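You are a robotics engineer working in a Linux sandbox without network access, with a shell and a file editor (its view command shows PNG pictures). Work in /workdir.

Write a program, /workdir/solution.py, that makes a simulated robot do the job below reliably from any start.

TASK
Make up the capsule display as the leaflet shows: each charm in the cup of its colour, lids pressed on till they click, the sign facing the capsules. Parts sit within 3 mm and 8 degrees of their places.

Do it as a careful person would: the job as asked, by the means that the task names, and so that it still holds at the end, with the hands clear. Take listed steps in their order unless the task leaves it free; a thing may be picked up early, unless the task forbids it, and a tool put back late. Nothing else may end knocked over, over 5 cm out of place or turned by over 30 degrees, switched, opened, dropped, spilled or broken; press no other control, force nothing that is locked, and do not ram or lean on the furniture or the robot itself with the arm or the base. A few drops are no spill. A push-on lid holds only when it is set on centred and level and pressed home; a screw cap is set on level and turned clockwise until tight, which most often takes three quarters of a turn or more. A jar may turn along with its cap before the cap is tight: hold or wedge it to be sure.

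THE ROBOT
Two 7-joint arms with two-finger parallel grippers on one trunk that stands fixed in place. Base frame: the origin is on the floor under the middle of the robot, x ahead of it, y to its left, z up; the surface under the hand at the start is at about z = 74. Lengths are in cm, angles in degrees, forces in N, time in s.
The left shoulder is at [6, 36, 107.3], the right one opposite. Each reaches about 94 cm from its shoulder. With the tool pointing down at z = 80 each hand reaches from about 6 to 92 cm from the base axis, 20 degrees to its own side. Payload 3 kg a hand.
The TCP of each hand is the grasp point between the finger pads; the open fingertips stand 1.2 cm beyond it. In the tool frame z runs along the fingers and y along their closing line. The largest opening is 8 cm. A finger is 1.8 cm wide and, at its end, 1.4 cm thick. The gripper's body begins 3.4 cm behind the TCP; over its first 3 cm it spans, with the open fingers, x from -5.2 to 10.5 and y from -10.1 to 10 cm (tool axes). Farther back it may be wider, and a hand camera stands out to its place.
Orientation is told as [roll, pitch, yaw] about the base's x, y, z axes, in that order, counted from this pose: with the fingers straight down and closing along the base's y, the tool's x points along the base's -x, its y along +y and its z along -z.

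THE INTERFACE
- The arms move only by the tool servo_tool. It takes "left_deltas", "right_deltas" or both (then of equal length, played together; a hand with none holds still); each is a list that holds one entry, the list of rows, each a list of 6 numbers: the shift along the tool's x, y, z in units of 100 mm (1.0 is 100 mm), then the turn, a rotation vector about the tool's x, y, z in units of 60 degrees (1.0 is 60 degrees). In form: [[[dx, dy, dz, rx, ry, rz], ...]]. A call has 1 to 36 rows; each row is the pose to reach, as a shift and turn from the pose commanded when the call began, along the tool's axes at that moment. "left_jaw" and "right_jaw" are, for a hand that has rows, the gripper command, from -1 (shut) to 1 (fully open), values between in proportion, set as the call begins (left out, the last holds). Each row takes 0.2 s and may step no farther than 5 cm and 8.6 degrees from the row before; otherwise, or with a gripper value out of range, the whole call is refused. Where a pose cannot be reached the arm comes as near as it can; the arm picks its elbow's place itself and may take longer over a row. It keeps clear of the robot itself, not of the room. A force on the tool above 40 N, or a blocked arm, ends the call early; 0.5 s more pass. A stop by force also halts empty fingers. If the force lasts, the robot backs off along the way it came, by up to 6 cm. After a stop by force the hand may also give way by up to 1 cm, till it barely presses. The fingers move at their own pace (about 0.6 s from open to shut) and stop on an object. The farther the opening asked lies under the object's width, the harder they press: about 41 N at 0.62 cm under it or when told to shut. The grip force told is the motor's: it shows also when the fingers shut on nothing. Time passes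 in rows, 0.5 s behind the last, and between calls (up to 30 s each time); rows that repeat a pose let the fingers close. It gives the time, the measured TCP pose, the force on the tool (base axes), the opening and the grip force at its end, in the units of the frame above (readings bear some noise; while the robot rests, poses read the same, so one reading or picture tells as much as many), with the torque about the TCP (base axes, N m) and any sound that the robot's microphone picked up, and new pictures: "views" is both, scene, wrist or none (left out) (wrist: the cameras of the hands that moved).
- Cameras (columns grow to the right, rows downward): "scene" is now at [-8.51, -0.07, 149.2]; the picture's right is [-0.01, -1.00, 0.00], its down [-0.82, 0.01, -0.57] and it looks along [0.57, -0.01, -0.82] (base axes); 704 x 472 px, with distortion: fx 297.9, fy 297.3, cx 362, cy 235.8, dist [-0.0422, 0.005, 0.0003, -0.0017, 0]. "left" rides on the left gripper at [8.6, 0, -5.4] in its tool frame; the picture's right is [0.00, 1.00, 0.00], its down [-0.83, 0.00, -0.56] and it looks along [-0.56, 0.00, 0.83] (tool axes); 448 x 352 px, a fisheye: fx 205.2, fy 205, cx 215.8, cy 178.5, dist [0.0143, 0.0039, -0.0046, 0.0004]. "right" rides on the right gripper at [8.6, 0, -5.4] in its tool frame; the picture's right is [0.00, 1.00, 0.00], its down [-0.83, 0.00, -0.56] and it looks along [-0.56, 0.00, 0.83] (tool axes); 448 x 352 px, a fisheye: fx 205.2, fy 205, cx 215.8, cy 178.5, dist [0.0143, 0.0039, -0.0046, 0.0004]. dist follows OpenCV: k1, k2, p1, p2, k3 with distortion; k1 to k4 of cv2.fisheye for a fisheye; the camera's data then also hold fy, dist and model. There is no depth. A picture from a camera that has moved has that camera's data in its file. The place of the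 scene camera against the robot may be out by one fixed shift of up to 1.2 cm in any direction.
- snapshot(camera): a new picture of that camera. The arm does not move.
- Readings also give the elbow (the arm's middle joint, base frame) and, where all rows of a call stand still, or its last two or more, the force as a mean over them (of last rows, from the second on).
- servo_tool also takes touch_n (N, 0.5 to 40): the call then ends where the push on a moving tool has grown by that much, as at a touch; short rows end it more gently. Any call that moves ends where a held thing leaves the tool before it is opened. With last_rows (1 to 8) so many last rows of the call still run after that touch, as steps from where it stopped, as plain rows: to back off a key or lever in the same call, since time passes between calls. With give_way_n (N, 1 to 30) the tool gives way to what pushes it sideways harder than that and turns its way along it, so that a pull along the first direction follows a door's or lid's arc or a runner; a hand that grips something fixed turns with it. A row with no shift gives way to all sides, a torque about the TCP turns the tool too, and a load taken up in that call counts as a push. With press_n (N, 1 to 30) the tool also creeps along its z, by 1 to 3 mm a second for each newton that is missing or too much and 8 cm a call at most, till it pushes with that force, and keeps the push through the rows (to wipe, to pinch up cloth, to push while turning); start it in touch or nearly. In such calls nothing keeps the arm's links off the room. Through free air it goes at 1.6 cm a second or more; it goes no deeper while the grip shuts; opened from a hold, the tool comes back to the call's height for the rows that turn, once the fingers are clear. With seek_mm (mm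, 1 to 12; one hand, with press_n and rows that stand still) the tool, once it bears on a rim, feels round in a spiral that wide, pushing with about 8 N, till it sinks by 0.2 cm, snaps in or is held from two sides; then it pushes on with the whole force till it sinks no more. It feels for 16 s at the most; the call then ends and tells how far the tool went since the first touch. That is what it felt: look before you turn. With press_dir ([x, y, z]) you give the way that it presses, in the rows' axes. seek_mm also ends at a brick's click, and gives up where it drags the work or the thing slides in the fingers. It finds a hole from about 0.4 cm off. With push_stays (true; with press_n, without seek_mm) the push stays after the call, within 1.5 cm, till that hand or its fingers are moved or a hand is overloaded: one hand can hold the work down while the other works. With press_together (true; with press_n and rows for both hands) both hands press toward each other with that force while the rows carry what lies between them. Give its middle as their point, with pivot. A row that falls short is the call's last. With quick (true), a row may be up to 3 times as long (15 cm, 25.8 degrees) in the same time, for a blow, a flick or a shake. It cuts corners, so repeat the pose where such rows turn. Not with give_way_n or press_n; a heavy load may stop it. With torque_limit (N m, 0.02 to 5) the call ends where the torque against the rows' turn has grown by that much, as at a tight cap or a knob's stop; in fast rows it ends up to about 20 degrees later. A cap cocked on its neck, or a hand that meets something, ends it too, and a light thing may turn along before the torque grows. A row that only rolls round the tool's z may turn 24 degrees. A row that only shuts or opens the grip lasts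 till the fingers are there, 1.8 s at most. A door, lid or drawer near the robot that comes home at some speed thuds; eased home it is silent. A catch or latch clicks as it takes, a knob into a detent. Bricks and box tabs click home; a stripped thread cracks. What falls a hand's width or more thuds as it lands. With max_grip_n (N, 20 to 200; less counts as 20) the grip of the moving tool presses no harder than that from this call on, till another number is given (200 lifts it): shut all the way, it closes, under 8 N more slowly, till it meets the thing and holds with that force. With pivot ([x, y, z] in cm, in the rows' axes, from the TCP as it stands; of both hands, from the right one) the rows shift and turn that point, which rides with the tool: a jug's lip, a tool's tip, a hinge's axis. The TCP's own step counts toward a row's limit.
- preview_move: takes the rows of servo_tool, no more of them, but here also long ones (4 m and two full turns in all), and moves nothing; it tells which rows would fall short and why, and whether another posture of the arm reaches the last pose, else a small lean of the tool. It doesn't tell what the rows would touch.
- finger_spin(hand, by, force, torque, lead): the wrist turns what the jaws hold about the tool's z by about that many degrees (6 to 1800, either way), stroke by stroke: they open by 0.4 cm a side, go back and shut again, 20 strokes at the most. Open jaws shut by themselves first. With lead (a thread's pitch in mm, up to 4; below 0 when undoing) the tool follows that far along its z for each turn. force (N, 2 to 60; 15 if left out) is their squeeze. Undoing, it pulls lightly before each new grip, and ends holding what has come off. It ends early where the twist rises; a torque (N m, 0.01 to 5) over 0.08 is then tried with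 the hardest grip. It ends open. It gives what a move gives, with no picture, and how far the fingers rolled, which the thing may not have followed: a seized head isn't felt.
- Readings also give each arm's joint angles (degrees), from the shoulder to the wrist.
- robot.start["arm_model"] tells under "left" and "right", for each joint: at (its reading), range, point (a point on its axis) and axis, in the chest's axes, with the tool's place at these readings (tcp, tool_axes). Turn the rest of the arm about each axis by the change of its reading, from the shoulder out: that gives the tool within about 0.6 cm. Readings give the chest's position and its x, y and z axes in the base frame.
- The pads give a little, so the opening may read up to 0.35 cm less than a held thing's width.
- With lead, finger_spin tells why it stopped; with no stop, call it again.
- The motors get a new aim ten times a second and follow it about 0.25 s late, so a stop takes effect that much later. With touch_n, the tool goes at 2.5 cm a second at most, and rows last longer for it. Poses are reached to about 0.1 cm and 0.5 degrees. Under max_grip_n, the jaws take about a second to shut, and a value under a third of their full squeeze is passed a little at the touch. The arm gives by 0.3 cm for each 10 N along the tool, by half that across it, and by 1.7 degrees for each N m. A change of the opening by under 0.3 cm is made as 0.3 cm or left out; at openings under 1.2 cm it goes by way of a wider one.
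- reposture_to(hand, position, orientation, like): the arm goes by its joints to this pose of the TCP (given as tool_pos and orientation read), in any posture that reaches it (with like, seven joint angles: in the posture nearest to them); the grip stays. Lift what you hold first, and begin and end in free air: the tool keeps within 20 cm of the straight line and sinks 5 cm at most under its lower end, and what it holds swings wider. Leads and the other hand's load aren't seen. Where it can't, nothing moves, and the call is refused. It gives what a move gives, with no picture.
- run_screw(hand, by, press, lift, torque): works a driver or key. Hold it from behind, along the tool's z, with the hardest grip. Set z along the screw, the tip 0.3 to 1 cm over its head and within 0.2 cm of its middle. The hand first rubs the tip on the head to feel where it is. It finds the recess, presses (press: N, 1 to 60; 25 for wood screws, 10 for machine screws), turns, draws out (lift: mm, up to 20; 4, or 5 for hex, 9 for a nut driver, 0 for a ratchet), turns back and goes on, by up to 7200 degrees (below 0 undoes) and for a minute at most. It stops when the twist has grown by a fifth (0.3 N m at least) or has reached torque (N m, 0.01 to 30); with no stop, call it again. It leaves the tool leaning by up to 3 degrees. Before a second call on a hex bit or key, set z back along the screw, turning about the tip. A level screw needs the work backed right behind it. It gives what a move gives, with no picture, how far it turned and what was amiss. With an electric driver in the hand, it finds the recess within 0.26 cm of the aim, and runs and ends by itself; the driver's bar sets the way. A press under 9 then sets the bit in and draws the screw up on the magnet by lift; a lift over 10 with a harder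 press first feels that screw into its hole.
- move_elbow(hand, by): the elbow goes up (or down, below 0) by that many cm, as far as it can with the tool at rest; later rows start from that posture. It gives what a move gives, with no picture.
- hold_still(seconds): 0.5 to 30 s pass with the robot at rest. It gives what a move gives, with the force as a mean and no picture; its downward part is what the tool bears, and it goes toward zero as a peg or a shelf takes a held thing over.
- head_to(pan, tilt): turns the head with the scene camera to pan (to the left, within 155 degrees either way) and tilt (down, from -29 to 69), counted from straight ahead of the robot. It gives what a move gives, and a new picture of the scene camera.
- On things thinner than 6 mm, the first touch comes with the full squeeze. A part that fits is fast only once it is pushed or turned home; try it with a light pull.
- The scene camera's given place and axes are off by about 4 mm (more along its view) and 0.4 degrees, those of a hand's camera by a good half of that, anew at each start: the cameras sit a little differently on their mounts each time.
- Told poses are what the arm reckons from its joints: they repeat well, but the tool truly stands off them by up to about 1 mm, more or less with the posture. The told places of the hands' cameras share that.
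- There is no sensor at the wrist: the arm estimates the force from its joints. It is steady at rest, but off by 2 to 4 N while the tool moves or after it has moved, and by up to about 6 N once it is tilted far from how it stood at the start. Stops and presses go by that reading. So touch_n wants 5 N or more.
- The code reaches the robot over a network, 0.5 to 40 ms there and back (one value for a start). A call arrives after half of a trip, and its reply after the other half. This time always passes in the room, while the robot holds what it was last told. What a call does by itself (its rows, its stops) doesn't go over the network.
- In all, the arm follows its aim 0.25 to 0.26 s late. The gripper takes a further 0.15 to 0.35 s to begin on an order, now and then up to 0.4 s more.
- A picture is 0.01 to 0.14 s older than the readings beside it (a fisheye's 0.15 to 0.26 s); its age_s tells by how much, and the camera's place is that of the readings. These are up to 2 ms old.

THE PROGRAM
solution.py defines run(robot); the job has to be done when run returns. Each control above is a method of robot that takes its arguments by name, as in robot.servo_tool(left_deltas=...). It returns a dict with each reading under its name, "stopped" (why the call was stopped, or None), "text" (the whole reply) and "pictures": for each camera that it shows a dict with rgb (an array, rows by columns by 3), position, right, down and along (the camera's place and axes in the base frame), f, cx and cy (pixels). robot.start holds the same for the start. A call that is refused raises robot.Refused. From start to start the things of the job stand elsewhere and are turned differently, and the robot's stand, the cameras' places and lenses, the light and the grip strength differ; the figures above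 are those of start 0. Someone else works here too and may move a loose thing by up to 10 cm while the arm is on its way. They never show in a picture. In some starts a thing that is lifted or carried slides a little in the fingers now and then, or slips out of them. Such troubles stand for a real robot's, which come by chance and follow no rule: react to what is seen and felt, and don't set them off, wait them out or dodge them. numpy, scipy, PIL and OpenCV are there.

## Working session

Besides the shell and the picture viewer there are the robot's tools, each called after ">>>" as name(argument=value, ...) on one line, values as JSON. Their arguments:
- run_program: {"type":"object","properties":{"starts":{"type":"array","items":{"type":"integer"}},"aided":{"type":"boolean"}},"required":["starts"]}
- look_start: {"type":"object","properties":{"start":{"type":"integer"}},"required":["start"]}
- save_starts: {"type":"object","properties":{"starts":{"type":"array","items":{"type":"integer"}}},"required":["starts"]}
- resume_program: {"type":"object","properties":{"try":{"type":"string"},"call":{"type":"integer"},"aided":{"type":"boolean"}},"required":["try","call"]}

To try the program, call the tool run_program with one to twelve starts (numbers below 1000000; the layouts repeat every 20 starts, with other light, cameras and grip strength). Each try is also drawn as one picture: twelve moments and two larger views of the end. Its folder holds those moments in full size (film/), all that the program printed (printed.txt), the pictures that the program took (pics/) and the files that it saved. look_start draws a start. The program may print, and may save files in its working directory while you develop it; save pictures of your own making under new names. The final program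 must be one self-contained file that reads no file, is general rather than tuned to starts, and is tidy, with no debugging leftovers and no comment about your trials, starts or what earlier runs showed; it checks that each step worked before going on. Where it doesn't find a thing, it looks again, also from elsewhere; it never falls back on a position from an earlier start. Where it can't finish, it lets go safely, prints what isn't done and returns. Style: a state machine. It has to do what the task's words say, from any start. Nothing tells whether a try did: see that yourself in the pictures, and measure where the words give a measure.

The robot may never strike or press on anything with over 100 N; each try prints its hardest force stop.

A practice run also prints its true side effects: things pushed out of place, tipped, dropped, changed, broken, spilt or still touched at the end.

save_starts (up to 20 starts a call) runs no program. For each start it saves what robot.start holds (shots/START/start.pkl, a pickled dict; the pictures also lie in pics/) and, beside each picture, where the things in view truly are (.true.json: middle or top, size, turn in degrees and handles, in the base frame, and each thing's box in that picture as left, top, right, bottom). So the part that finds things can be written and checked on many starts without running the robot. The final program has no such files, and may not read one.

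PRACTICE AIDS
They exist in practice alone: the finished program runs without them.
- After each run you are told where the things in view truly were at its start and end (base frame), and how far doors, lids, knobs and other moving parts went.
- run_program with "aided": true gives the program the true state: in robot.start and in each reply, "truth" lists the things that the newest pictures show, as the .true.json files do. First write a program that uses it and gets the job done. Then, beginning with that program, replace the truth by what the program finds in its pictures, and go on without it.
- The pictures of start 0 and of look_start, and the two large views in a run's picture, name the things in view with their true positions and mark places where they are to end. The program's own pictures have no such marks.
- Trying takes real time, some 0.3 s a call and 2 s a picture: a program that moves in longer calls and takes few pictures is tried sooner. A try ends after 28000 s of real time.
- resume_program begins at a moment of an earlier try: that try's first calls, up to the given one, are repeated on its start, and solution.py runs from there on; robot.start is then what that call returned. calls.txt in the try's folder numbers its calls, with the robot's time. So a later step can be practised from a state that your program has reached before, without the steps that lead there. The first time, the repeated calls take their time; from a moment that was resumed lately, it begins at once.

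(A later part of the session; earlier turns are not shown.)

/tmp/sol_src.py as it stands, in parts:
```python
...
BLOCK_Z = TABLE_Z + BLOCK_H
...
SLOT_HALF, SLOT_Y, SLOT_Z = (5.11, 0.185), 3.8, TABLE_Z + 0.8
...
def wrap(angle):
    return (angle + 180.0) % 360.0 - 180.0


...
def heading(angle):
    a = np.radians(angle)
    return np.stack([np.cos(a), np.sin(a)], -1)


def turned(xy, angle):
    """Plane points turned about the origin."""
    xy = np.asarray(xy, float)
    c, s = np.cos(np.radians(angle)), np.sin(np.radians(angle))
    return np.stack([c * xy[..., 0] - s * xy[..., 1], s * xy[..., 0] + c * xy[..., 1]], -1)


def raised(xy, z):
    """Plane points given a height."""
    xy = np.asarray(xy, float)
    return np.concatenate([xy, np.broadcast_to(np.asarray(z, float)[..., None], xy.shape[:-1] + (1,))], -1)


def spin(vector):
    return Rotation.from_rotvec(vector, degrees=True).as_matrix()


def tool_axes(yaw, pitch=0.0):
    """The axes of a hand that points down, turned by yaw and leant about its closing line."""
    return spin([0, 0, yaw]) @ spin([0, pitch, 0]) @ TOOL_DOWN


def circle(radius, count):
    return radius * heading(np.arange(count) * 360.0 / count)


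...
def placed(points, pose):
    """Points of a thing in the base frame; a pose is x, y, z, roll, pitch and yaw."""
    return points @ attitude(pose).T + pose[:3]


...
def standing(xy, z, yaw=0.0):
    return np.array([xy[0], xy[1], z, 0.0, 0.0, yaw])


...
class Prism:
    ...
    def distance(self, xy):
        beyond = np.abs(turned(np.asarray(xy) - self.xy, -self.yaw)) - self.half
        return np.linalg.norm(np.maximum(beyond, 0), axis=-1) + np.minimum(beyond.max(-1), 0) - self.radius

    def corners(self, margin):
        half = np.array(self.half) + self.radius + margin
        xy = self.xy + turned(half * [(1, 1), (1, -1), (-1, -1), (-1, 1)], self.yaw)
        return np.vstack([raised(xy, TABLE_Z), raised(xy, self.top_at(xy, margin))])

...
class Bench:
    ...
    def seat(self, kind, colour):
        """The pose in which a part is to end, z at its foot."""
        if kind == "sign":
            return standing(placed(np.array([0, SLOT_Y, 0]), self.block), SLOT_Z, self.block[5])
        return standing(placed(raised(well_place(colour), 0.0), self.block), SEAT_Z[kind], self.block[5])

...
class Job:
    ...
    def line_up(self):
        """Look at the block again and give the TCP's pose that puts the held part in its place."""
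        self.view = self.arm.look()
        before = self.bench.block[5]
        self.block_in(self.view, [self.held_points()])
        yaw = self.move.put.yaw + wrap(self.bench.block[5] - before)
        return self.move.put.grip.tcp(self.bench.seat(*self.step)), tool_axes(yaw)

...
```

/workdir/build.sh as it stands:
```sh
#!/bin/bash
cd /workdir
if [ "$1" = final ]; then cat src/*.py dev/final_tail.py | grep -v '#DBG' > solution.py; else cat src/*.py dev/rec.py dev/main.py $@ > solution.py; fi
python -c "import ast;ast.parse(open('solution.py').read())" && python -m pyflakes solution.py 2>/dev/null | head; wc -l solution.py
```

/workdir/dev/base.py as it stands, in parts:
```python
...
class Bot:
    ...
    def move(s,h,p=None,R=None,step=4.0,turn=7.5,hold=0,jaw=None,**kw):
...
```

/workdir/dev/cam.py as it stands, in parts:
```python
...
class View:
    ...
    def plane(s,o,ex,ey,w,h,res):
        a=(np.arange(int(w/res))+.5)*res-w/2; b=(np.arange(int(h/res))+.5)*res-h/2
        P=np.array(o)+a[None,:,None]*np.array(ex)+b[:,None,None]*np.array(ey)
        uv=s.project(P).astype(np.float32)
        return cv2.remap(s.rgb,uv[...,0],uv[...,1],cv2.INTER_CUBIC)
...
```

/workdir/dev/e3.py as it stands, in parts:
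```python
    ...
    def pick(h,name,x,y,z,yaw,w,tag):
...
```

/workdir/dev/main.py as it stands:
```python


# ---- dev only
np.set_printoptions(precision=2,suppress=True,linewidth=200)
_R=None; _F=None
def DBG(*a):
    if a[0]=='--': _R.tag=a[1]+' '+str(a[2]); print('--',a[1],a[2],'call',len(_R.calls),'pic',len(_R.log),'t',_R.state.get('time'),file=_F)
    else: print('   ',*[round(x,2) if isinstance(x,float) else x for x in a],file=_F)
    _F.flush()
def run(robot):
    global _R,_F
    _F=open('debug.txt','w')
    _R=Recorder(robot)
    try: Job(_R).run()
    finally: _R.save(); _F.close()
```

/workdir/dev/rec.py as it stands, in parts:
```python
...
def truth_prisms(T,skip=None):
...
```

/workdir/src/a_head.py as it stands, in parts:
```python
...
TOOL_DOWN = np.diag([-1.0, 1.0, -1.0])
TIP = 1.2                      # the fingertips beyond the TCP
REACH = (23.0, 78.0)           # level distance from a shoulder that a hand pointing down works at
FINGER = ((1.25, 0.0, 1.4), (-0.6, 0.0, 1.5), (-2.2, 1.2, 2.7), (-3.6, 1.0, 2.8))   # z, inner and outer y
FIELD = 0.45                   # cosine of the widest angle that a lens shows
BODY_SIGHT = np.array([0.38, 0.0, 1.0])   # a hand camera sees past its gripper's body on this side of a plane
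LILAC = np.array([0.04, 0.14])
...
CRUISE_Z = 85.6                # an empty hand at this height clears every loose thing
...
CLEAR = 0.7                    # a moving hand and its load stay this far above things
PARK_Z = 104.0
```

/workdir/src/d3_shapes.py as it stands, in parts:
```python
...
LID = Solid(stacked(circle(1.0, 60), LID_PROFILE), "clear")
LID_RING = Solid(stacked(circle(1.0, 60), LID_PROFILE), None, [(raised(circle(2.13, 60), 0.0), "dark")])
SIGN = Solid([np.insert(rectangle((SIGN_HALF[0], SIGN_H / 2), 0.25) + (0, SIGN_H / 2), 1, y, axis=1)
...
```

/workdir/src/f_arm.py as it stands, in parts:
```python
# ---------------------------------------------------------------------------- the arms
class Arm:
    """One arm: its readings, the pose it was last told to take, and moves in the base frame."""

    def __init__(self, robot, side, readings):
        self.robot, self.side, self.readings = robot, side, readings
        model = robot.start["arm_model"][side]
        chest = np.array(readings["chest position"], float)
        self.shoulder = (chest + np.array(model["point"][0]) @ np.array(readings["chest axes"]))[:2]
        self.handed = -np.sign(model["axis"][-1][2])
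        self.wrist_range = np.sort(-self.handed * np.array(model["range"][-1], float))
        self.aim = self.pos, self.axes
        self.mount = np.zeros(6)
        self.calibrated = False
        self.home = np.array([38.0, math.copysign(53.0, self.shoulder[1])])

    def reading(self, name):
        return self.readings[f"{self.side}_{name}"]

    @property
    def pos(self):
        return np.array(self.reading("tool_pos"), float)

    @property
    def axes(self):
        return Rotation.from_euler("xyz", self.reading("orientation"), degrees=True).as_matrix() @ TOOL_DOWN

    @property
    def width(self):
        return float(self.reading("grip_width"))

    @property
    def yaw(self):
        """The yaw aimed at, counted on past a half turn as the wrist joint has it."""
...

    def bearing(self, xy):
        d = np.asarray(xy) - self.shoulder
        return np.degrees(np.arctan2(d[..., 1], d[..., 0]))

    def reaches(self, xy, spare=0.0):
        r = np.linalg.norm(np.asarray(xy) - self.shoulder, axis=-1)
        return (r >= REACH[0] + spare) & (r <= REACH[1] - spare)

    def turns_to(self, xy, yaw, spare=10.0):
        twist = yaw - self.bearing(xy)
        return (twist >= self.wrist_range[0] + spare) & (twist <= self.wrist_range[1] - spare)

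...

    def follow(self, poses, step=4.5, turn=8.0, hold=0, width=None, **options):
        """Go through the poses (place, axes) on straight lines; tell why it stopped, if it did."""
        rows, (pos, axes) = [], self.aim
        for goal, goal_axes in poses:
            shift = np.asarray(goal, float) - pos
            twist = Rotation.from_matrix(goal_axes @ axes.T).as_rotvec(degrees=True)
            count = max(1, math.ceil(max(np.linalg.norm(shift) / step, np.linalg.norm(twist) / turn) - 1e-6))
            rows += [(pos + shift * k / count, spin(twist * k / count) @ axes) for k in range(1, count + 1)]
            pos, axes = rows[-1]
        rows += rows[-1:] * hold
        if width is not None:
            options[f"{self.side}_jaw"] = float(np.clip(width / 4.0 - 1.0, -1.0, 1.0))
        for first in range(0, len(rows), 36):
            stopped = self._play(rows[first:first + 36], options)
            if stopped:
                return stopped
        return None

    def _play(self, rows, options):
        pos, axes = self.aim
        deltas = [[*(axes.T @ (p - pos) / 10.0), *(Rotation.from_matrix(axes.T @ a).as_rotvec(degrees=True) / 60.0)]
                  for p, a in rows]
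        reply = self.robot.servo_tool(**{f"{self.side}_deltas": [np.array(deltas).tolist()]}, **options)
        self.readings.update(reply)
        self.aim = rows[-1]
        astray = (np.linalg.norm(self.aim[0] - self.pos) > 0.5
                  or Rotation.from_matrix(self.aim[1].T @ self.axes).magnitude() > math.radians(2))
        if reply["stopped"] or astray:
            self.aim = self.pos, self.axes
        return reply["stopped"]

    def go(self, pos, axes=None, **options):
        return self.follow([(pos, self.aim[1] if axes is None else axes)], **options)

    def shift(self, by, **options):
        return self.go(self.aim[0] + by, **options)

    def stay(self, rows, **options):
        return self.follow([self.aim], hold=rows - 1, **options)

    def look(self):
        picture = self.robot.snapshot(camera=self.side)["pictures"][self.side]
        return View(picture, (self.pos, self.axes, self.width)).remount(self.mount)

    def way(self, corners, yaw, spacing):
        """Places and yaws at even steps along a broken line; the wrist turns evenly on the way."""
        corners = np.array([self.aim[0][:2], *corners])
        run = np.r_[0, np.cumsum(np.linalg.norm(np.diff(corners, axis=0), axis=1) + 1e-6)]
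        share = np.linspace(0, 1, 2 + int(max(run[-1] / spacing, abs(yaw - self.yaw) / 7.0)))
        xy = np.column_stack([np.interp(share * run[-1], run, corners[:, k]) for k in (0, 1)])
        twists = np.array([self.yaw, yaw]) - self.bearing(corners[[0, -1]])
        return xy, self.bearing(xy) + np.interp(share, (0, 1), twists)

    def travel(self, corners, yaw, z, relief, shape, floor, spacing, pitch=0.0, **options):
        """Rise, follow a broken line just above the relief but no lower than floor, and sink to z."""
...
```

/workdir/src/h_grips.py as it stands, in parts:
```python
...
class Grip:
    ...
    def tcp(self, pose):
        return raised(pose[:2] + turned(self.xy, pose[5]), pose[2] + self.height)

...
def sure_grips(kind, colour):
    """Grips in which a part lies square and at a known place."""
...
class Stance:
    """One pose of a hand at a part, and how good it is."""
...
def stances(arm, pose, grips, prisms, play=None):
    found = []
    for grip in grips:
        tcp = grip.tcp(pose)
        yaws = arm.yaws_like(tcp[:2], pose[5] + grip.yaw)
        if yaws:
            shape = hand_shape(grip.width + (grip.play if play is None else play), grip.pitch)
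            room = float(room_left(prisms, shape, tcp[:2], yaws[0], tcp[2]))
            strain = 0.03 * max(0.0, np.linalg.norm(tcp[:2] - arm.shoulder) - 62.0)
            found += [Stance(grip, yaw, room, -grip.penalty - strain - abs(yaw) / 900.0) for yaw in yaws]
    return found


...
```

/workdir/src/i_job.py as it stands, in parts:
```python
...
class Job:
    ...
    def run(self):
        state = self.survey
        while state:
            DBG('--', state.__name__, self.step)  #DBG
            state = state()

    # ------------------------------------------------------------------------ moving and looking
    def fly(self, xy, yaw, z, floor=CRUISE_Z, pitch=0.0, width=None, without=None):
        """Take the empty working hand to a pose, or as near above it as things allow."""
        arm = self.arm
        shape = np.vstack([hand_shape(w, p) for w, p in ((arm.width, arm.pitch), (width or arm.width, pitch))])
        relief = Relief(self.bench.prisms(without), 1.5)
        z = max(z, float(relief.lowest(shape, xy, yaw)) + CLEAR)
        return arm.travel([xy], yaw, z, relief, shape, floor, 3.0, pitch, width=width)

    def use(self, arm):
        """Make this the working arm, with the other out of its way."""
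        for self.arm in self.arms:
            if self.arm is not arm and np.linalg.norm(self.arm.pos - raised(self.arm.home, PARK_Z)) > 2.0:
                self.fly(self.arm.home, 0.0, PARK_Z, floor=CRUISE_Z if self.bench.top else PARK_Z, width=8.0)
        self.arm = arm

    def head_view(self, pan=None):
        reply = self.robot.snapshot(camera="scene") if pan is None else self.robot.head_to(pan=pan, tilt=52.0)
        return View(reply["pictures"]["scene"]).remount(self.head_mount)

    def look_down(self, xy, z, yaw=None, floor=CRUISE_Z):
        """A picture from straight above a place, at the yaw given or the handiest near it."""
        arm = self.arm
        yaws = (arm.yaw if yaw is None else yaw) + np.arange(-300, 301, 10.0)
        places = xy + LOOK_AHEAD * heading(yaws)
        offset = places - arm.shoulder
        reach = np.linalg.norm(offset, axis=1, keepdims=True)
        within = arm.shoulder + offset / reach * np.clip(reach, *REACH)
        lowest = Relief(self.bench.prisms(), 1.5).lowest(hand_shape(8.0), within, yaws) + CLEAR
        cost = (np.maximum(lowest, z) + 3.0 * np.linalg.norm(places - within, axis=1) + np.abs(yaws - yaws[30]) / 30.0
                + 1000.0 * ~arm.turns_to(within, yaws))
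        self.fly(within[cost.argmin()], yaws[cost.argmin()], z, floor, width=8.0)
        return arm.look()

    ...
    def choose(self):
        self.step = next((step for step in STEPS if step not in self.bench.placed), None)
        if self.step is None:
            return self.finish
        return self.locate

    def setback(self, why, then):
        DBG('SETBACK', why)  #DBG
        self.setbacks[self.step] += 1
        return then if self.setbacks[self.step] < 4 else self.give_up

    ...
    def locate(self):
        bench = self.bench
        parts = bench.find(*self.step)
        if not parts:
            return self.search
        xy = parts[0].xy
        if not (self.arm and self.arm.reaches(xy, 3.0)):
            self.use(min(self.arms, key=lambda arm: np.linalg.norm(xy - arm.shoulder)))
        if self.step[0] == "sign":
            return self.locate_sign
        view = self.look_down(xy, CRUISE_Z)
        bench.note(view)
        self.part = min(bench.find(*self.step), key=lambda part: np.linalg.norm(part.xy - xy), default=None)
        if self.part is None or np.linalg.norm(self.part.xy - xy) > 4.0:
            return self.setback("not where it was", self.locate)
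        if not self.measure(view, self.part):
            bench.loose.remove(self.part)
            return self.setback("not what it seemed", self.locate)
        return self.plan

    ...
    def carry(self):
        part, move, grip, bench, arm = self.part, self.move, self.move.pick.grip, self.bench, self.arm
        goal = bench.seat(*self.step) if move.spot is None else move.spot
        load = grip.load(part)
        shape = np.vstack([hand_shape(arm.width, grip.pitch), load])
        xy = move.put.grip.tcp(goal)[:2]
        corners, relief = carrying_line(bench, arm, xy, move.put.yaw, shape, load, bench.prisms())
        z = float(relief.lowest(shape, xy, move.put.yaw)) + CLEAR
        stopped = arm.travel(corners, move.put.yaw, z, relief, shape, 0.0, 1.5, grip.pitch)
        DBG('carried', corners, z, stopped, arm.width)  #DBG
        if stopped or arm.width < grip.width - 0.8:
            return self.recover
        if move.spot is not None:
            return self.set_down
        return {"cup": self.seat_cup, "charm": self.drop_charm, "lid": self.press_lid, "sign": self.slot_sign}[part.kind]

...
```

View /workdir/v/in.png

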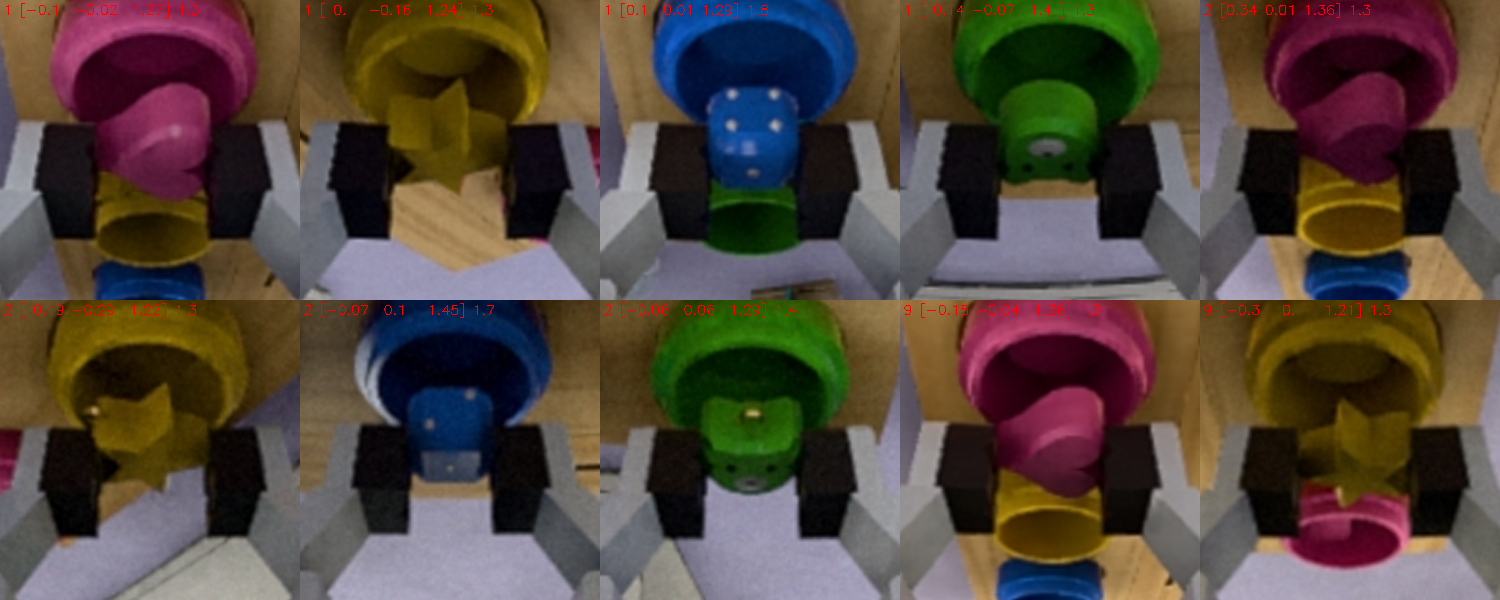

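```bash
cd /workdir; python - <<'E'
import re
def sub(f,a,b,n=1):
    s=open(f).read(); assert s.count(a)>=1,(f,a); open(f,'w').write(s.replace(a,b) if n==0 else s.replace(a,b,n))
sub('src/d3_shapes.py','[(raised(circle(2.13, 60), 0.0), "dark")])','[(raised(circle(2.33, 60), 0.6), "clear")])')
sub('src/a_head.py','''REACH = (23.0, 78.0)           # level distance from a shoulder that a hand pointing down works at
''','''REACH = (23.0, 78.0)           # level distance from a shoulder that a hand pointing down works at
CRAMPED = 33.0                 # nearer to the shoulder than this the elbow has to swing out
HOME, HOME_JOINTS = (38.0, 53.0, 104.0), [-28.0, -32.0, 0.0, 154.0, 0.0, 58.0, -28.0]
''')
sub('src/a_head.py','PARK_Z = 104.0\n','')
f='src/f_arm.py'
sub(f,'''class Arm:
''','''class Setback(Exception):
    """A step did not go as planned."""


class Arm:
''')
sub(f,'''        self.calibrated = False
        self.home = np.array([38.0, math.copysign(53.0, self.shoulder[1])])
''','''        self.home = np.array(HOME) * (1, np.sign(self.shoulder[1]), 1)
        self.heard = ""
''')
sub(f,'''    def bearing(self, xy):''','''    @property
    def twisted(self):
        """Whether the elbow has wandered out of the arm's upright plane."""
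        joints = self.reading("joint angles")
        return max(abs(joints[2]), abs(joints[4])) > 25.0

    def bearing(self, xy):''')
sub(f,'''    def reaches(self, xy, spare=0.0):
        r = np.linalg.norm(np.asarray(xy) - self.shoulder, axis=-1)
        return (r >= REACH[0] + spare) & (r <= REACH[1] - spare)

    def turns_to(self, xy, yaw, spare=10.0):
        twist = yaw - self.bearing(xy)
''','''    def span(self, xy):
        return np.linalg.norm(np.asarray(xy) - self.shoulder, axis=-1)

    def at_span(self, xy, least, most):
        """The nearest places that lie within these distances of the shoulder."""
        return self.shoulder + heading(self.bearing(xy)) * np.clip(self.span(xy), least, most)[..., None]

    def reaches(self, xy, spare=0.0):
        return (self.span(xy) >= REACH[0] + spare) & (self.span(xy) <= REACH[1] - spare)

    def strain(self, xy):
        return 0.03 * np.maximum(self.span(xy) - 62.0, 0.0) + 0.1 * np.maximum(CRAMPED - self.span(xy), 0.0)

    def turns_to(self, xy, yaw, spare=10.0):
        twist, spare = yaw - self.bearing(xy), spare + 60.0 * (self.span(xy) < CRAMPED - 2.0)
''')
s=open(f).read()
a=s.index('    def follow('); b=s.index('    def go(')
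s=s[:a]+'''    def follow(self, poses, step=4.5, turn=8.0, hold=0, width=None, **options):
        """Go through the poses (place, axes) on straight lines; tell whether an expected touch ended the move."""
        rows, (pos, axes) = [], self.aim
        for goal, goal_axes in poses:
            shift = np.asarray(goal, float) - pos
            twist = Rotation.from_matrix(goal_axes @ axes.T).as_rotvec(degrees=True)
            count = max(1, math.ceil(max(np.linalg.norm(shift) / step, np.linalg.norm(twist) / turn) - 1e-6))
            rows += [(pos + shift * k / count, spin(twist * k / count) @ axes) for k in range(1, count + 1)]
            pos, axes = rows[-1]
        rows += rows[-1:] * hold
        if width is not None:
            options[f"{self.side}_jaw"] = float(np.clip(width / 4.0 - 1.0, -1.0, 1.0))
        return any(self._play(rows[first:first + 36], options) for first in range(0, len(rows), 36))

    def _play(self, rows, options):
        pos, axes = self.aim
        deltas = [[*(axes.T @ (p - pos) / 10.0), *(Rotation.from_matrix(axes.T @ a).as_rotvec(degrees=True) / 60.0)]
                  for p, a in rows]
        reply = self.robot.servo_tool(**{f"{self.side}_deltas": [np.array(deltas).tolist()]}, **options)
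        self._take(reply, *rows[-1])
        stopped = reply["stopped"] or ""
        if "as was asked" in stopped:
            return True
        if stopped or ("out of reach" in reply["text"] and np.linalg.norm(rows[-1][0] - self.pos) > 0.3):
            raise Setback(stopped or "the arm fell short")
        return False

    def _take(self, reply, pos, axes):
        """Take in a reply. Where the arm is not where it was aimed, it has been given a new aim."""
        self.readings.update(reply)
        self.heard += str(reply.get("heard", ""))
        astray = Rotation.from_matrix(axes.T @ self.axes).magnitude() > math.radians(1.2)
        self.aim = np.where(np.abs(pos - self.pos) > 0.14, self.pos, pos), self.axes if astray else axes

    def straighten(self):
        """At home, bring the joints back to their plain posture."""
        reply = self.robot.reposture_to(hand=self.side, position=self.home.tolist(), orientation=[0.0, 0.0, 0.0],
                                        like=HOME_JOINTS)
        self._take(reply, self.home, TOOL_DOWN)

'''+s[b:]
open(f,'w').write(s)
sub(f,'''        twists = np.array([self.yaw, yaw])''','''        xy = self.at_span(xy, min(CRAMPED, *self.span(corners[[0, -1]])), np.inf)
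        twists = np.array([self.yaw, yaw])''')
f='src/h_grips.py'
sub(f,'''            strain = 0.03 * max(0.0, np.linalg.norm(tcp[:2] - arm.shoulder) - 62.0)
            found += [Stance(grip, yaw, room, -grip.penalty - strain - abs(yaw) / 900.0) for yaw in yaws]''','''            found += [Stance(grip, yaw, room, -grip.penalty - arm.strain(tcp[:2]) - abs(yaw) / 900.0) for yaw in yaws]''')
f='src/i_job.py'
sub(f,'''            state = state()
''','''            try:
                state = state()
            except (Setback, self.robot.Refused) as why:
                state = self.setback(str(why), self.recover)
''')
sub(f,'''        for self.arm in self.arms:
            if self.arm is not arm and np.linalg.norm(self.arm.pos - raised(self.arm.home, PARK_Z)) > 2.0:
                self.fly(self.arm.home, 0.0, PARK_Z, floor=CRUISE_Z if self.bench.top else PARK_Z, width=8.0)
        self.arm = arm
''','''        for self.arm in self.arms:
            home = self.arm.home
            if self.arm is not arm and np.linalg.norm(self.arm.pos - home) > 2.0:
                self.fly(home[:2], 0.0, home[2], floor=CRUISE_Z if self.bench.top else home[2], width=8.0)
                if self.arm.twisted:
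                    self.arm.straighten()
        self.arm = arm
''')
sub(f,'''        offset = places - arm.shoulder
        reach = np.linalg.norm(offset, axis=1, keepdims=True)
        within = arm.shoulder + offset / reach * np.clip(reach, *REACH)
''','''        within = arm.at_span(places, CRAMPED - 1.0, REACH[1])
''')
sub(f,'''            return self.finish
        return self.locate
''','''            return self.finish
        if self.arm and self.arm.twisted:
            self.use(None)
        return self.locate
''')
sub(f,'''        if not (self.arm and self.arm.reaches(xy, 3.0)):
            self.use(min(self.arms, key=lambda arm: np.linalg.norm(xy - arm.shoulder)))
''','''        seat = bench.seat(*self.step)[:2]
        self.use(min(self.arms, key=lambda arm: 10.0 * ~arm.reaches(xy) + arm.strain(xy) + arm.strain(seat)
                     + 0.3 * (arm is not self.arm)))
''')
sub(f,'''        stopped = arm.travel(corners, move.put.yaw, z, relief, shape, 0.0, 1.5, grip.pitch)
        DBG('carried', corners, z, stopped, arm.width)  #DBG
        if stopped or arm.width < grip.width - 0.8:
            return self.recover
''','''        arm.travel(corners, move.put.yaw, z, relief, shape, 0.0, 1.5, grip.pitch)
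        DBG('carried', corners, z, arm.width)  #DBG
        if arm.width < grip.width - 0.8:
            raise Setback("the part is gone from the hand")
''')
E
grep -n "PARK_Z" src/*.py
cat > dev/e_drop.py <<'E'


# ---- experiment: charm drops on the table
class Job(Job):
    def choose(self):
        T=_R.truth; rng=np.random.default_rng(1)
        names={'pink':'heart','yellow':'star','blue':'dice','green':'bear'}
        T0=_R.start['truth']
        for col in ('pink','green','yellow','blue'):
            t=[t for t in T0 if names[col] in t['name']]
            if not t: continue
            t=t[0]; P=truth_prisms(T0,t)
            if min(p.distance(np.array(t['centre'][:2])) for p in P)<4.3: DBG('skip',col); continue
            xy=np.array(t['centre'][:2]); self.use(None)
            self.use(min(self.arms,key=lambda a:a.strain(xy)+abs(a.span(xy)-50)/100)); arm=self.arm
            self.look_down(xy,CRUISE_Z)
            def tr():
                return [t for t in _R.truth if names[col] in t['name']][0]
            styles=[(1.9,0.8),(1.9,5.0),(2.15,0.8),(2.15,5.0),(1.9,0.35)]
            for k in range(N_TRIALS):
                t=tr()
                if t['tilt']>10: DBG('tumbled',t); break
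                h,play=styles[k%len(styles)]
                pose=standing(t['centre'][:2],74,t['yaw'])
                if col=='pink': pose[:2]-=turned((0,-0.09),t['yaw'])
                if col=='yellow': pose[:2]-=turned((0,0.12),t['yaw'])
                gs=sure_grips('charm',col)
                st=max(stances(arm,pose,gs,P),key=lambda s:s.room+s.merit-abs(s.yaw-arm.yaw)/200)
                g=st.grip; g.height=h+(0.3 if col=='blue' else 0); tcp=g.tcp(pose)
                if st.room<0.3: DBG('tight'); break
                if k==0: self.fly(tcp[:2],st.yaw,79.5,width=g.width+1.5)
                arm.go(raised(tcp[:2],79.5),tool_axes(st.yaw),width=g.width+1.5,hold=1)
                arm.go(tcp,step=1.5,hold=1)
                arm.stay(6,width=0.0,max_grip_n=20)
                w=arm.width
                drop=78.2-75.75+TIP-g.height   # fall as in a cup
                try: arm.go(raised(xy,tcp[2]+drop),step=1.0,hold=2)
                except Setback as e: DBG('slip',e); arm.stay(3,width=4); arm.look(); continue
                arm.look(); a=tr()
                arm.stay(5,width=g.width+play)
                arm.look(); b=tr()
                d=turned(np.array(b['centre'][:2])-a['centre'][:2],-arm.yaw)
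                DBG('DROP',col,h,play,g.yaw,'w',w,'d(x,y)',d,'dyaw',wrap(b['yaw']-a['yaw']),'tilt',a['tilt'],b['tilt'],'z',a['centre'][2],b['centre'][2])
                arm.go(raised(xy,79.5))
            arm.shift((0,0,6))
        return self.finish
N_TRIALS=15
E
./build.sh dev/e_drop.py
```

```text
1472 solution.py
```

>>> run_program(starts=[9,12,17], aided=true)

```text
start 9: the program crashed; ended at 403 s after 279 calls; force stops 1, the hardest at 40 N; side effects: none; picture: runs/010_start9/film.png
truly, at the start (base frame, cm): capsule display block middle [49.5, 6.0, 75.2], turned -90.0 degrees; capsule cup middle [41.3, 34.3, 75.3], turned 167.0 degrees; heart charm middle [27.9, 5.1, 74.6], turned 4.0 degrees; capsule cup middle [36.1, 13.3, 75.3], turned 99.0 degrees; star charm middle [61.5, 8.2, 74.6], turned 176.0 degrees; capsule cup middle [37.9, 21.5, 75.3], turned -94.0 degrees; dice charm middle [28.2, 14.5, 74.8], turned 107.0 degrees; capsule cup middle [45.8, 25.7, 75.3], turned -18.0 degrees; bear charm middle [27.0, 21.7, 74.6], turned 9.0 degrees; capsule sign middle [46.9, -19.2, 78.8], turned -70.0 degrees; capsule lid middle [28.3, -14.1, 75.3], turned -152.0 degrees; capsule lid middle [59.9, -12.5, 75.3], turned -90.0 degrees; capsule lid middle [36.1, 2.8, 75.3], turned -37.0 degrees; capsule lid middle [36.6, -28.1, 75.3], turned 163.0 degrees; cracked bead middle [51.1, 46.6, 75.6], turned -95.0 degrees; bead loop middle [89.9, 38.5, 104.1], turned -91.0 degrees
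truly, at the end (base frame, cm): capsule display block middle [49.5, 6.0, 75.2], turned -90.0 degrees; capsule cup middle [41.3, 34.3, 75.3], turned 167.0 degrees; heart charm middle [27.9, 5.0, 74.6], turned 3.0 degrees; capsule cup middle [36.1, 13.3, 75.3], turned 99.0 degrees; star charm middle [61.5, 8.2, 74.6], turned 176.0 degrees; capsule cup middle [37.9, 21.5, 75.3], turned -94.0 degrees; dice charm middle [28.2, 14.5, 74.8], turned 107.0 degrees; capsule cup middle [45.8, 25.7, 75.3], turned -18.0 degrees; bear charm middle [27.1, 21.6, 74.6], turned 5.0 degrees; capsule sign middle [46.9, -19.2, 78.8], turned -70.0 degrees; capsule lid middle [28.3, -14.1, 75.3], turned -152.0 degrees; capsule lid middle [59.9, -12.5, 75.3], turned -90.0 degrees; capsule lid middle [36.1, 2.8, 75.3], turned -37.0 degrees; capsule lid middle [36.6, -28.1, 75.3], turned 163.0 degrees; leaflet middle [76.1, 9.1, 87.3], turned -92.0 degrees; sign rest middle [46.9, -19.2, 75.1], turned -70.0 degrees
Traceback (most recent call last):
  File "solution.py", line 1424, in run
    try: Job(_R).run()
         ~~~~~~~~~~~^^
  File "solution.py", line 1070, in run
    state = state()
  File "solution.py", line 1292, in recover
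    self.bench.loose.append(Part(self.part.kind, self.part.colour, xy, doubt=3.0))
                                 ^^^^^^^^^^^^^^
AttributeError: 'NoneType' object has no attribute 'kind'

start 12: the program ran to its end; ended at 541 s after 397 calls; force stops 0; side effects: none; picture: runs/010_start12/film.png
truly, at the start (base frame, cm): capsule display block middle [60.3, -9.1, 75.2], turned -90.0 degrees; capsule cup middle [50.9, 18.2, 75.3], turned -74.0 degrees; heart charm middle [50.8, -21.6, 74.6], turned -102.0 degrees; capsule cup middle [39.4, -0.1, 75.3], turned -29.0 degrees; star charm middle [70.2, -9.6, 74.6], turned 49.0 degrees; capsule cup middle [43.7, 15.8, 75.3], turned 175.0 degrees; dice charm middle [43.9, 6.5, 74.8], turned 50.0 degrees; capsule cup middle [69.6, 18.3, 75.3], turned 164.0 degrees; bear charm middle [49.7, -4.4, 74.6], turned -23.0 degrees; capsule sign middle [57.5, -34.3, 78.8], turned -78.0 degrees; capsule lid middle [41.9, -22.2, 75.3], turned 172.0 degrees; capsule lid middle [44.7, -32.5, 75.3], turned -151.0 degrees; capsule lid middle [43.2, -9.8, 75.3], turned -156.0 degrees; capsule lid middle [78.1, -33.1, 75.3], turned 39.0 degrees; sign rest middle [57.5, -34.3, 75.1], turned -78.0 degrees; leaflet middle [86.1, -2.0, 87.3], turned -85.0 degrees
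truly, at the end (base frame, cm): capsule display block middle [60.3, -9.1, 75.2], turned -90.0 degrees; capsule cup middle [50.9, 18.2, 75.3], turned -74.0 degrees; heart charm middle [50.8, -21.6, 74.6], turned -102.0 degrees; capsule cup middle [39.4, -0.1, 75.3], turned -29.0 degrees; star charm middle [70.1, -9.4, 74.6], turned 49.0 degrees; capsule cup middle [43.7, 15.8, 75.3], turned 175.0 degrees; dice charm middle [43.9, 6.5, 74.8], turned 50.0 degrees; capsule cup middle [69.6, 18.3, 75.3], turned 164.0 degrees; bear charm middle [49.7, -4.5, 74.6], turned -24.0 degrees; capsule sign middle [57.5, -34.3, 78.8], turned -78.0 degrees; capsule lid middle [41.9, -22.2, 75.3], turned 172.0 degrees; capsule lid middle [44.7, -32.5, 75.3], turned -151.0 degrees; capsule lid middle [43.2, -9.8, 75.3], turned -156.0 degrees; capsule lid middle [78.1, -33.1, 75.3], turned 39.0 degrees; letter bead middle [49.9, 45.4, 75.6], turned -95.0 degrees; flower bead middle [49.9, 40.8, 75.4], turned -90.0 degrees

start 17: the program ran to its end; ended at 233 s after 152 calls; force stops 0; side effects: none; picture: runs/010_start17/film.png
truly, at the start (base frame, cm): capsule display block middle [56.3, 4.1, 75.2], turned -94.0 degrees; capsule cup middle [33.8, 17.6, 75.3], turned 0.0 degrees; heart charm middle [44.6, 5.9, 74.6], turned -110.0 degrees; capsule cup middle [38.5, 33.6, 75.3], turned 150.0 degrees; star charm middle [45.7, 0.8, 74.6], turned -165.0 degrees; capsule cup middle [43.9, 14.0, 75.3], turned 109.0 degrees; dice charm middle [35.7, 4.0, 74.8], turned -170.0 degrees; capsule cup middle [53.4, 25.4, 75.3], turned -156.0 degrees; bear charm middle [43.7, -16.1, 74.6], turned 147.0 degrees; capsule sign middle [51.2, -17.5, 78.8], turned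 -84.0 degrees; capsule lid middle [41.7, -23.1, 75.3], turned -31.0 degrees; capsule lid middle [59.0, -29.4, 75.3], turned 171.0 degrees; capsule lid middle [34.1, -7.4, 75.3], turned -71.0 degrees; capsule lid middle [68.1, -26.1, 75.3], turned 27.0 degrees; sign rest middle [51.2, -17.5, 75.1], turned -84.0 degrees; screw-on key ring middle [44.9, 41.5, 77.0], turned -90.0 degrees
truly, at the end (base frame, cm): capsule display block middle [56.3, 4.1, 75.2], turned -94.0 degrees; capsule cup middle [33.8, 17.6, 75.3], turned 0.0 degrees; heart charm middle [44.6, 5.9, 74.6], turned -110.0 degrees; capsule cup middle [38.5, 33.6, 75.3], turned 150.0 degrees; star charm middle [45.7, 0.8, 74.6], turned -165.0 degrees; capsule cup middle [43.9, 14.0, 75.3], turned 109.0 degrees; dice charm middle [35.7, 4.1, 74.8], turned -170.0 degrees; capsule cup middle [53.4, 25.4, 75.3], turned -156.0 degrees; bear charm middle [43.7, -16.1, 74.6], turned 147.0 degrees; capsule sign middle [51.2, -17.5, 78.8], turned -84.0 degrees; capsule lid middle [41.7, -23.1, 75.3], turned -31.0 degrees; capsule lid middle [59.0, -29.4, 75.3], turned 171.0 degrees; capsule lid middle [34.1, -7.4, 75.3], turned -71.0 degrees; capsule lid middle [68.1, -26.1, 75.3], turned 27.0 degrees; letter bead middle [44.9, 55.4, 75.6], turned -95.0 degrees; flower bead middle [44.9, 50.8, 75.4], turned -90.0 degrees
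```

```bash
cd /workdir; for s in 9 12 17; do echo == $s; grep -vE "^--|calib|head" runs/010_start$s/debug.txt | cut -c1-170; done; tail -4 runs/010_start9/calls.txt | cut -c1-400
```

```text
== 9
    DROP pink 1.9 0.8 0 w 2.11 d(x,y) [0. 0.] dyaw 0.0 tilt 0 0 z 76.4 74.6
    DROP pink 1.9 5.0 0 w 2.11 d(x,y) [0. 0.] dyaw 0.0 tilt 0 0 z 76.4 74.6
    DROP pink 2.15 0.8 0 w 2.11 d(x,y) [-0.01 -0.1 ] dyaw 0.0 tilt 0 0 z 76.1 74.6
    DROP pink 2.15 5.0 0 w 2.11 d(x,y) [0. 0.] dyaw 0.0 tilt 0 0 z 76.1 74.6
    DROP pink 1.9 0.35 0 w 2.11 d(x,y) [0. 0.] dyaw 0.0 tilt 0 0 z 76.4 74.6
    DROP pink 1.9 0.8 0 w 2.11 d(x,y) [0. 0.] dyaw 0.0 tilt 0 0 z 76.4 74.6
    DROP pink 1.9 5.0 0 w 2.11 d(x,y) [0. 0.] dyaw 0.0 tilt 0 0 z 76.4 74.6
    DROP pink 2.15 0.8 0 w 2.11 d(x,y) [0. 0.] dyaw 0.0 tilt 0 0 z 76.2 74.6
    DROP pink 2.15 5.0 0 w 2.07 d(x,y) [0. 0.] dyaw 0.0 tilt 0 0 z 76.2 74.6
    DROP pink 1.9 0.35 0 w 2.11 d(x,y) [0. 0.] dyaw 0.0 tilt 0 0 z 76.3 74.6
    DROP pink 1.9 0.8 0 w 2.11 d(x,y) [0. 0.] dyaw 0.0 tilt 0 0 z 76.3 74.6
    DROP pink 1.9 5.0 0 w 2.11 d(x,y) [0. 0.] dyaw 0.0 tilt 0 0 z 76.4 74.6
    DROP pink 2.15 0.8 0 w 2.11 d(x,y) [0. 0.] dyaw 0.0 tilt 0 0 z 76.1 74.6
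    DROP pink 2.15 5.0 0 w 2.11 d(x,y) [0. 0.] dyaw 0.0 tilt 0 0 z 76.1 74.6
    DROP pink 1.9 0.35 0 w 2.11 d(x,y) [0. 0.] dyaw 0.0 tilt 0 0 z 76.4 74.6
    DROP green 1.9 0.8 90 w 1.89 d(x,y) [ 0. -0.] dyaw 0.0 tilt 0 0 z 76.4 74.6
    DROP green 1.9 5.0 90 w 1.89 d(x,y) [ 0. -0.] dyaw 0.0 tilt 0 0 z 76.4 74.6
    DROP green 2.15 0.8 90 w 1.89 d(x,y) [ 0.1  -0.01] dyaw -1.0 tilt 0 0 z 76.2 74.6
    DROP green 2.15 5.0 90 w 1.89 d(x,y) [0.11 0.09] dyaw 0.0 tilt 0 0 z 76.1 74.6
    DROP green 1.9 0.35 90 w 1.89 d(x,y) [ 0. -0.] dyaw 0.0 tilt 0 0 z 76.4 74.6
    DROP green 1.9 0.8 90 w 1.89 d(x,y) [-0.01 -0.1 ] dyaw 0.0 tilt 0 0 z 76.4 74.6
    DROP green 1.9 5.0 90 w 1.89 d(x,y) [ 0.1  -0.01] dyaw 0.0 tilt 0 0 z 76.4 74.6
    DROP green 2.15 0.8 90 w 1.89 d(x,y) [0.11 0.09] dyaw 0.0 tilt 0 0 z 76.1 74.6
    DROP green 2.15 5.0 90 w 1.89 d(x,y) [ 0. -0.] dyaw 0.0 tilt 0 0 z 76.1 74.6
    DROP green 1.9 0.35 90 w 1.89 d(x,y) [ 0. -0.] dyaw 0.0 tilt 0 0 z 76.4 74.6
    DROP green 1.9 0.8 90 w 1.89 d(x,y) [ 0. -0.] dyaw 0.0 tilt 0 0 z 76.4 74.6
    DROP green 1.9 5.0 90 w 1.89 d(x,y) [-0.01 -0.1 ] dyaw 0.0 tilt 0 0 z 76.4 74.6
    DROP green 2.15 0.8 90 w 1.89 d(x,y) [-0.1   0.01] dyaw -1.0 tilt 0 0 z 76.2 74.6
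    DROP green 2.15 5.0 90 w 1.89 d(x,y) [ 0. -0.] dyaw 0.0 tilt 0 0 z 76.2 74.6
    DROP green 1.9 0.35 90 w 1.89 d(x,y) [ 0. -0.] dyaw 0.0 tilt 0 0 z 76.3 74.6
    SETBACK stopped in row 3 (left hand): the force on the tool passed its limit at 40 N (the readings are from after the stop); the commanded pose is now the measured on
== 12
    skip pink
    DROP green 1.9 0.8 90 w 1.87 d(x,y) [-0.04  0.09] dyaw 0.0 tilt 0 0 z 76.4 74.6
    DROP green 1.9 5.0 90 w 1.87 d(x,y) [-0.09 -0.04] dyaw 0.0 tilt 0 0 z 76.4 74.6
    DROP green 2.15 0.8 90 w 1.87 d(x,y) [-0.22  0.02] dyaw 0.0 tilt 0 0 z 76.2 74.6
    DROP green 2.15 5.0 90 w 1.87 d(x,y) [0. 0.] dyaw 0.0 tilt 0 0 z 76.1 74.6
    DROP green 1.9 0.35 90 w 1.87 d(x,y) [0. 0.] dyaw 0.0 tilt 1 0 z 76.4 74.6
    DROP green 1.9 0.8 90 w 1.87 d(x,y) [0. 0.] dyaw 0.0 tilt 0 0 z 76.4 74.6
    DROP green 1.9 5.0 90 w 1.87 d(x,y) [0. 0.] dyaw 0.0 tilt 0 0 z 76.4 74.6
    DROP green 2.15 0.8 90 w 1.87 d(x,y) [0. 0.] dyaw 0.0 tilt 0 0 z 76.1 74.6
    DROP green 2.15 5.0 90 w 1.87 d(x,y) [0. 0.] dyaw 0.0 tilt 0 0 z 76.1 74.6
    DROP green 1.9 0.35 90 w 1.87 d(x,y) [0. 0.] dyaw 0.0 tilt 1 0 z 76.4 74.6
    DROP green 1.9 0.8 90 w 1.87 d(x,y) [ 0.04 -0.09] dyaw 0.0 tilt 0 0 z 76.5 74.6
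    DROP green 1.9 5.0 90 w 1.87 d(x,y) [0. 0.] dyaw 0.0 tilt 0 0 z 76.4 74.6
    DROP green 2.15 0.8 90 w 1.87 d(x,y) [0. 0.] dyaw 0.0 tilt 0 0 z 76.1 74.6
    DROP green 2.15 5.0 90 w 1.87 d(x,y) [ 0.04 -0.09] dyaw 0.0 tilt 0 0 z 76.2 74.6
    DROP green 1.9 0.35 90 w 1.87 d(x,y) [0. 0.] dyaw 0.0 tilt 0 0 z 76.4 74.6
    DROP yellow 1.9 0.8 324 w 2.18 d(x,y) [0.02 0.1 ] dyaw 0.0 tilt 0 0 z 76.4 74.6
    DROP yellow 1.9 5.0 324 w 2.18 d(x,y) [0. 0.] dyaw 0.0 tilt 0 0 z 76.4 74.6
    DROP yellow 2.15 0.8 324 w 2.18 d(x,y) [0. 0.] dyaw 0.0 tilt 0 0 z 76.2 74.6
    DROP yellow 2.15 5.0 324 w 2.18 d(x,y) [-0.02 -0.1 ] dyaw 0.0 tilt 0 0 z 76.1 74.6
    DROP yellow 1.9 0.35 324 w 2.18 d(x,y) [0.12 0.07] dyaw 0.0 tilt 0 0 z 76.4 74.6
    DROP yellow 1.9 0.8 324 w 2.18 d(x,y) [0. 0.] dyaw 0.0 tilt 0 0 z 76.4 74.6
    DROP yellow 1.9 5.0 324 w 2.18 d(x,y) [-0.1   0.02] dyaw 0.0 tilt 0 0 z 76.4 74.6
    DROP yellow 2.15 0.8 324 w 2.18 d(x,y) [0. 0.] dyaw 0.0 tilt 0 0 z 76.2 74.6
    DROP yellow 2.15 5.0 324 w 2.18 d(x,y) [-0.02 -0.1 ] dyaw 0.0 tilt 0 0 z 76.1 74.6
    DROP yellow 1.9 0.35 324 w 2.18 d(x,y) [0. 0.] dyaw 0.0 tilt 0 0 z 76.4 74.6
    DROP yellow 1.9 0.8 324 w 2.18 d(x,y) [0. 0.] dyaw 0.0 tilt 0 0 z 76.4 74.6
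    DROP yellow 1.9 5.0 324 w 2.18 d(x,y) [0. 0.] dyaw 0.0 tilt 0 0 z 76.4 74.6
    DROP yellow 2.15 0.8 324 w 2.18 d(x,y) [0. 0.] dyaw 0.0 tilt 0 0 z 76.2 74.6
    DROP yellow 2.15 5.0 324 w 2.18 d(x,y) [0. 0.] dyaw 0.0 tilt 1 0 z 76.2 74.6
    DROP yellow 1.9 0.35 324 w 2.18 d(x,y) [0. 0.] dyaw 0.0 tilt 0 0 z 76.4 74.6
    DROP blue 1.9 0.8 270 w 1.63 d(x,y) [0. 0.] dyaw 0.0 tilt 0 0 z 76.3 74.8
    DROP blue 1.9 5.0 270 w 1.63 d(x,y) [ 0.06 -0.08] dyaw 0.0 tilt 0 0 z 76.2 74.8
    DROP blue 2.15 0.8 270 w 1.6 d(x,y) [0. 0.] dyaw 0.0 tilt 0 0 z 76.1 74.8
    DROP blue 2.15 5.0 270 w 1.6 d(x,y) [0. 0.] dyaw 0.0 tilt 1 0 z 76.1 74.8
    DROP blue 1.9 0.35 270 w 1.63 d(x,y) [0. 0.] dyaw 0.0 tilt 1 0 z 76.3 74.8
    DROP blue 1.9 0.8 270 w 1.63 d(x,y) [0. 0.] dyaw 0.0 tilt 0 0 z 76.3 74.8
    DROP blue 1.9 5.0 270 w 1.63 d(x,y) [ 0.07 -2.42] dyaw 0.0 tilt 0 0 z 76.3 74.8
    DROP blue 2.15 0.8 0 w 1.6 d(x,y) [0. 0.] dyaw 0.0 tilt 0 0 z 76.1 74.8
    DROP blue 2.15 5.0 0 w 1.6 d(x,y) [0. 0.] dyaw 0.0 tilt 0 0 z 76.1 74.8
    DROP blue 1.9 0.35 0 w 1.63 d(x,y) [0. 0.] dyaw 0.0 tilt 0 0 z 76.3 74.8
    DROP blue 1.9 0.8 0 w 1.63 d(x,y) [0. 0.] dyaw 0.0 tilt 0 0 z 76.3 74.8
    DROP blue 1.9 5.0 0 w 1.63 d(x,y) [0. 0.] dyaw 0.0 tilt 0 0 z 76.3 74.8
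    DROP blue 2.15 0.8 0 w 1.6 d(x,y) [ 0.03 -0.5 ] dyaw 0.0 tilt 1 0 z 76.1 74.8
    DROP blue 2.15 5.0 0 w 1.6 d(x,y) [0. 0.] dyaw 0.0 tilt 0 0 z 76.1 74.8
    DROP blue 1.9 0.35 0 w 1.63 d(x,y) [0. 0.] dyaw 0.0 tilt 0 0 z 76.3 74.8
== 17
    skip pink
    tight
    skip yellow
    DROP blue 1.9 0.8 180 w 1.63 d(x,y) [0. 0.] dyaw 0.0 tilt 0 0 z 76.3 74.8
    DROP blue 1.9 5.0 180 w 1.63 d(x,y) [0. 0.] dyaw 0.0 tilt 1 0 z 76.3 74.8
    DROP blue 2.15 0.8 180 w 1.63 d(x,y) [0. 0.] dyaw 0.0 tilt 0 0 z 76.1 74.8
    DROP blue 2.15 5.0 180 w 1.63 d(x,y) [-0.03 -0.2 ] dyaw 0.0 tilt 0 0 z 76.0 74.8
    DROP blue 1.9 0.35 180 w 1.63 d(x,y) [-0.01  0.51] dyaw 0.0 tilt 1 0 z 76.3 74.8
    DROP blue 1.9 0.8 180 w 1.63 d(x,y) [0. 0.] dyaw 0.0 tilt 0 0 z 76.2 74.8
    DROP blue 1.9 5.0 180 w 1.63 d(x,y) [0. 0.] dyaw 0.0 tilt 0 0 z 76.3 74.8
    DROP blue 2.15 0.8 180 w 1.63 d(x,y) [0. 0.] dyaw 0.0 tilt 0 0 z 76.0 74.8
    DROP blue 2.15 5.0 180 w 1.63 d(x,y) [0. 0.] dyaw 0.0 tilt 0 0 z 76.1 74.8
    DROP blue 1.9 0.35 180 w 1.63 d(x,y) [0. 0.] dyaw 0.0 tilt 0 0 z 76.4 74.8
    DROP blue 1.9 0.8 180 w 1.63 d(x,y) [0. 0.] dyaw 0.0 tilt 0 0 z 76.3 74.8
    DROP blue 1.9 5.0 180 w 1.63 d(x,y) [0. 0.] dyaw 0.0 tilt 0 0 z 76.4 74.8
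    DROP blue 2.15 0.8 180 w 1.63 d(x,y) [0. 0.] dyaw 0.0 tilt 0 0 z 76.1 74.8
    DROP blue 2.15 5.0 180 w 1.63 d(x,y) [0. 0.] dyaw 0.0 tilt 0 0 z 76.0 74.8
    DROP blue 1.9 0.35 180 w 1.63 d(x,y) [0. 0.] dyaw 0.0 tilt 0 0 z 76.3 74.8
276 398.5 s snapshot
277 401.1 s servo_tool
278 402.2 s servo_tool
279 403.2 s servo_tool
```

```bash
cd /workdir; cat > dev/e_sign.py <<'E'


# ---- experiment: the slot's tolerance
STEPS=STEPS[-1:]
class Job(Job):
    def slot_sign(self):
        arm=self.arm
        tcp,axes=self.line_up()
        def tr(w): return [t for t in _R.truth if w in t['name']]
        DBG('TRUTH',tr('capsule sign'),tr('block'),self.bench.block,arm.pos,arm.yaw,tcp)
        hover=BLOCK_Z+0.35+self.move.pick.grip.height
        X,Y=heading(self.bench.block[5]),heading(self.bench.block[5]+90)
        arm.go(raised(tcp[:2]+1.5*Y,hover),axes,hold=1); arm.look()
        arm.go(raised(tcp[:2],hover),axes,hold=1); arm.look()
        for dx,dy,dw in [(0,0,0),(0,.06,0),(0,.12,0),(0,.2,0),(0,-.06,0),(0,-.12,0),(0,-.2,0),(0,0,0),(.15,0,0),(.3,0,0),(-.15,0,0),(-.3,0,0),(0,0,1),(0,0,-1),(0,0,0)]:
            xy=tcp[:2]+dx*X+dy*Y; A=spin([0,0,dw])@axes
            arm.go(raised(xy,hover+0.3),A,hold=1)
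            t=arm.go(raised(xy,hover-1.2),step=0.2,hold=1,touch_n=5.0)
            e=arm.pos-tcp
            DBG('TRY',dx,dy,dw,t,'err',np.array([e[:2]@X,e[:2]@Y]),'depth',hover-0.35-arm.pos[2],'F',arm.reading('force'),'yaw',wrap(arm.reading('orientation')[2]-self.bench.block[5]),arm.reading('orientation')[:2])
            arm.go(raised(xy,hover+0.3),step=0.8)
        tcp,axes=self.line_up()
        DBG('TRUTH',tr('capsule sign'),tr('block'),self.bench.block,arm.pos,arm.yaw,tcp)
        return super().slot_sign
    def finish(self):
        b=self.bench.block
        for s in (1,-1):
            c=placed(np.array([0,SLOT_Y,0]),b)[:2]
            try: self.look_down(c-s*9*heading(b[5]+90),CRUISE_Z+2,wrap(b[5]+s*90))
            except Setback: pass
        self.use(None)
E
./build.sh dev/e_sign.py
```

```text
1456 solution.py
```

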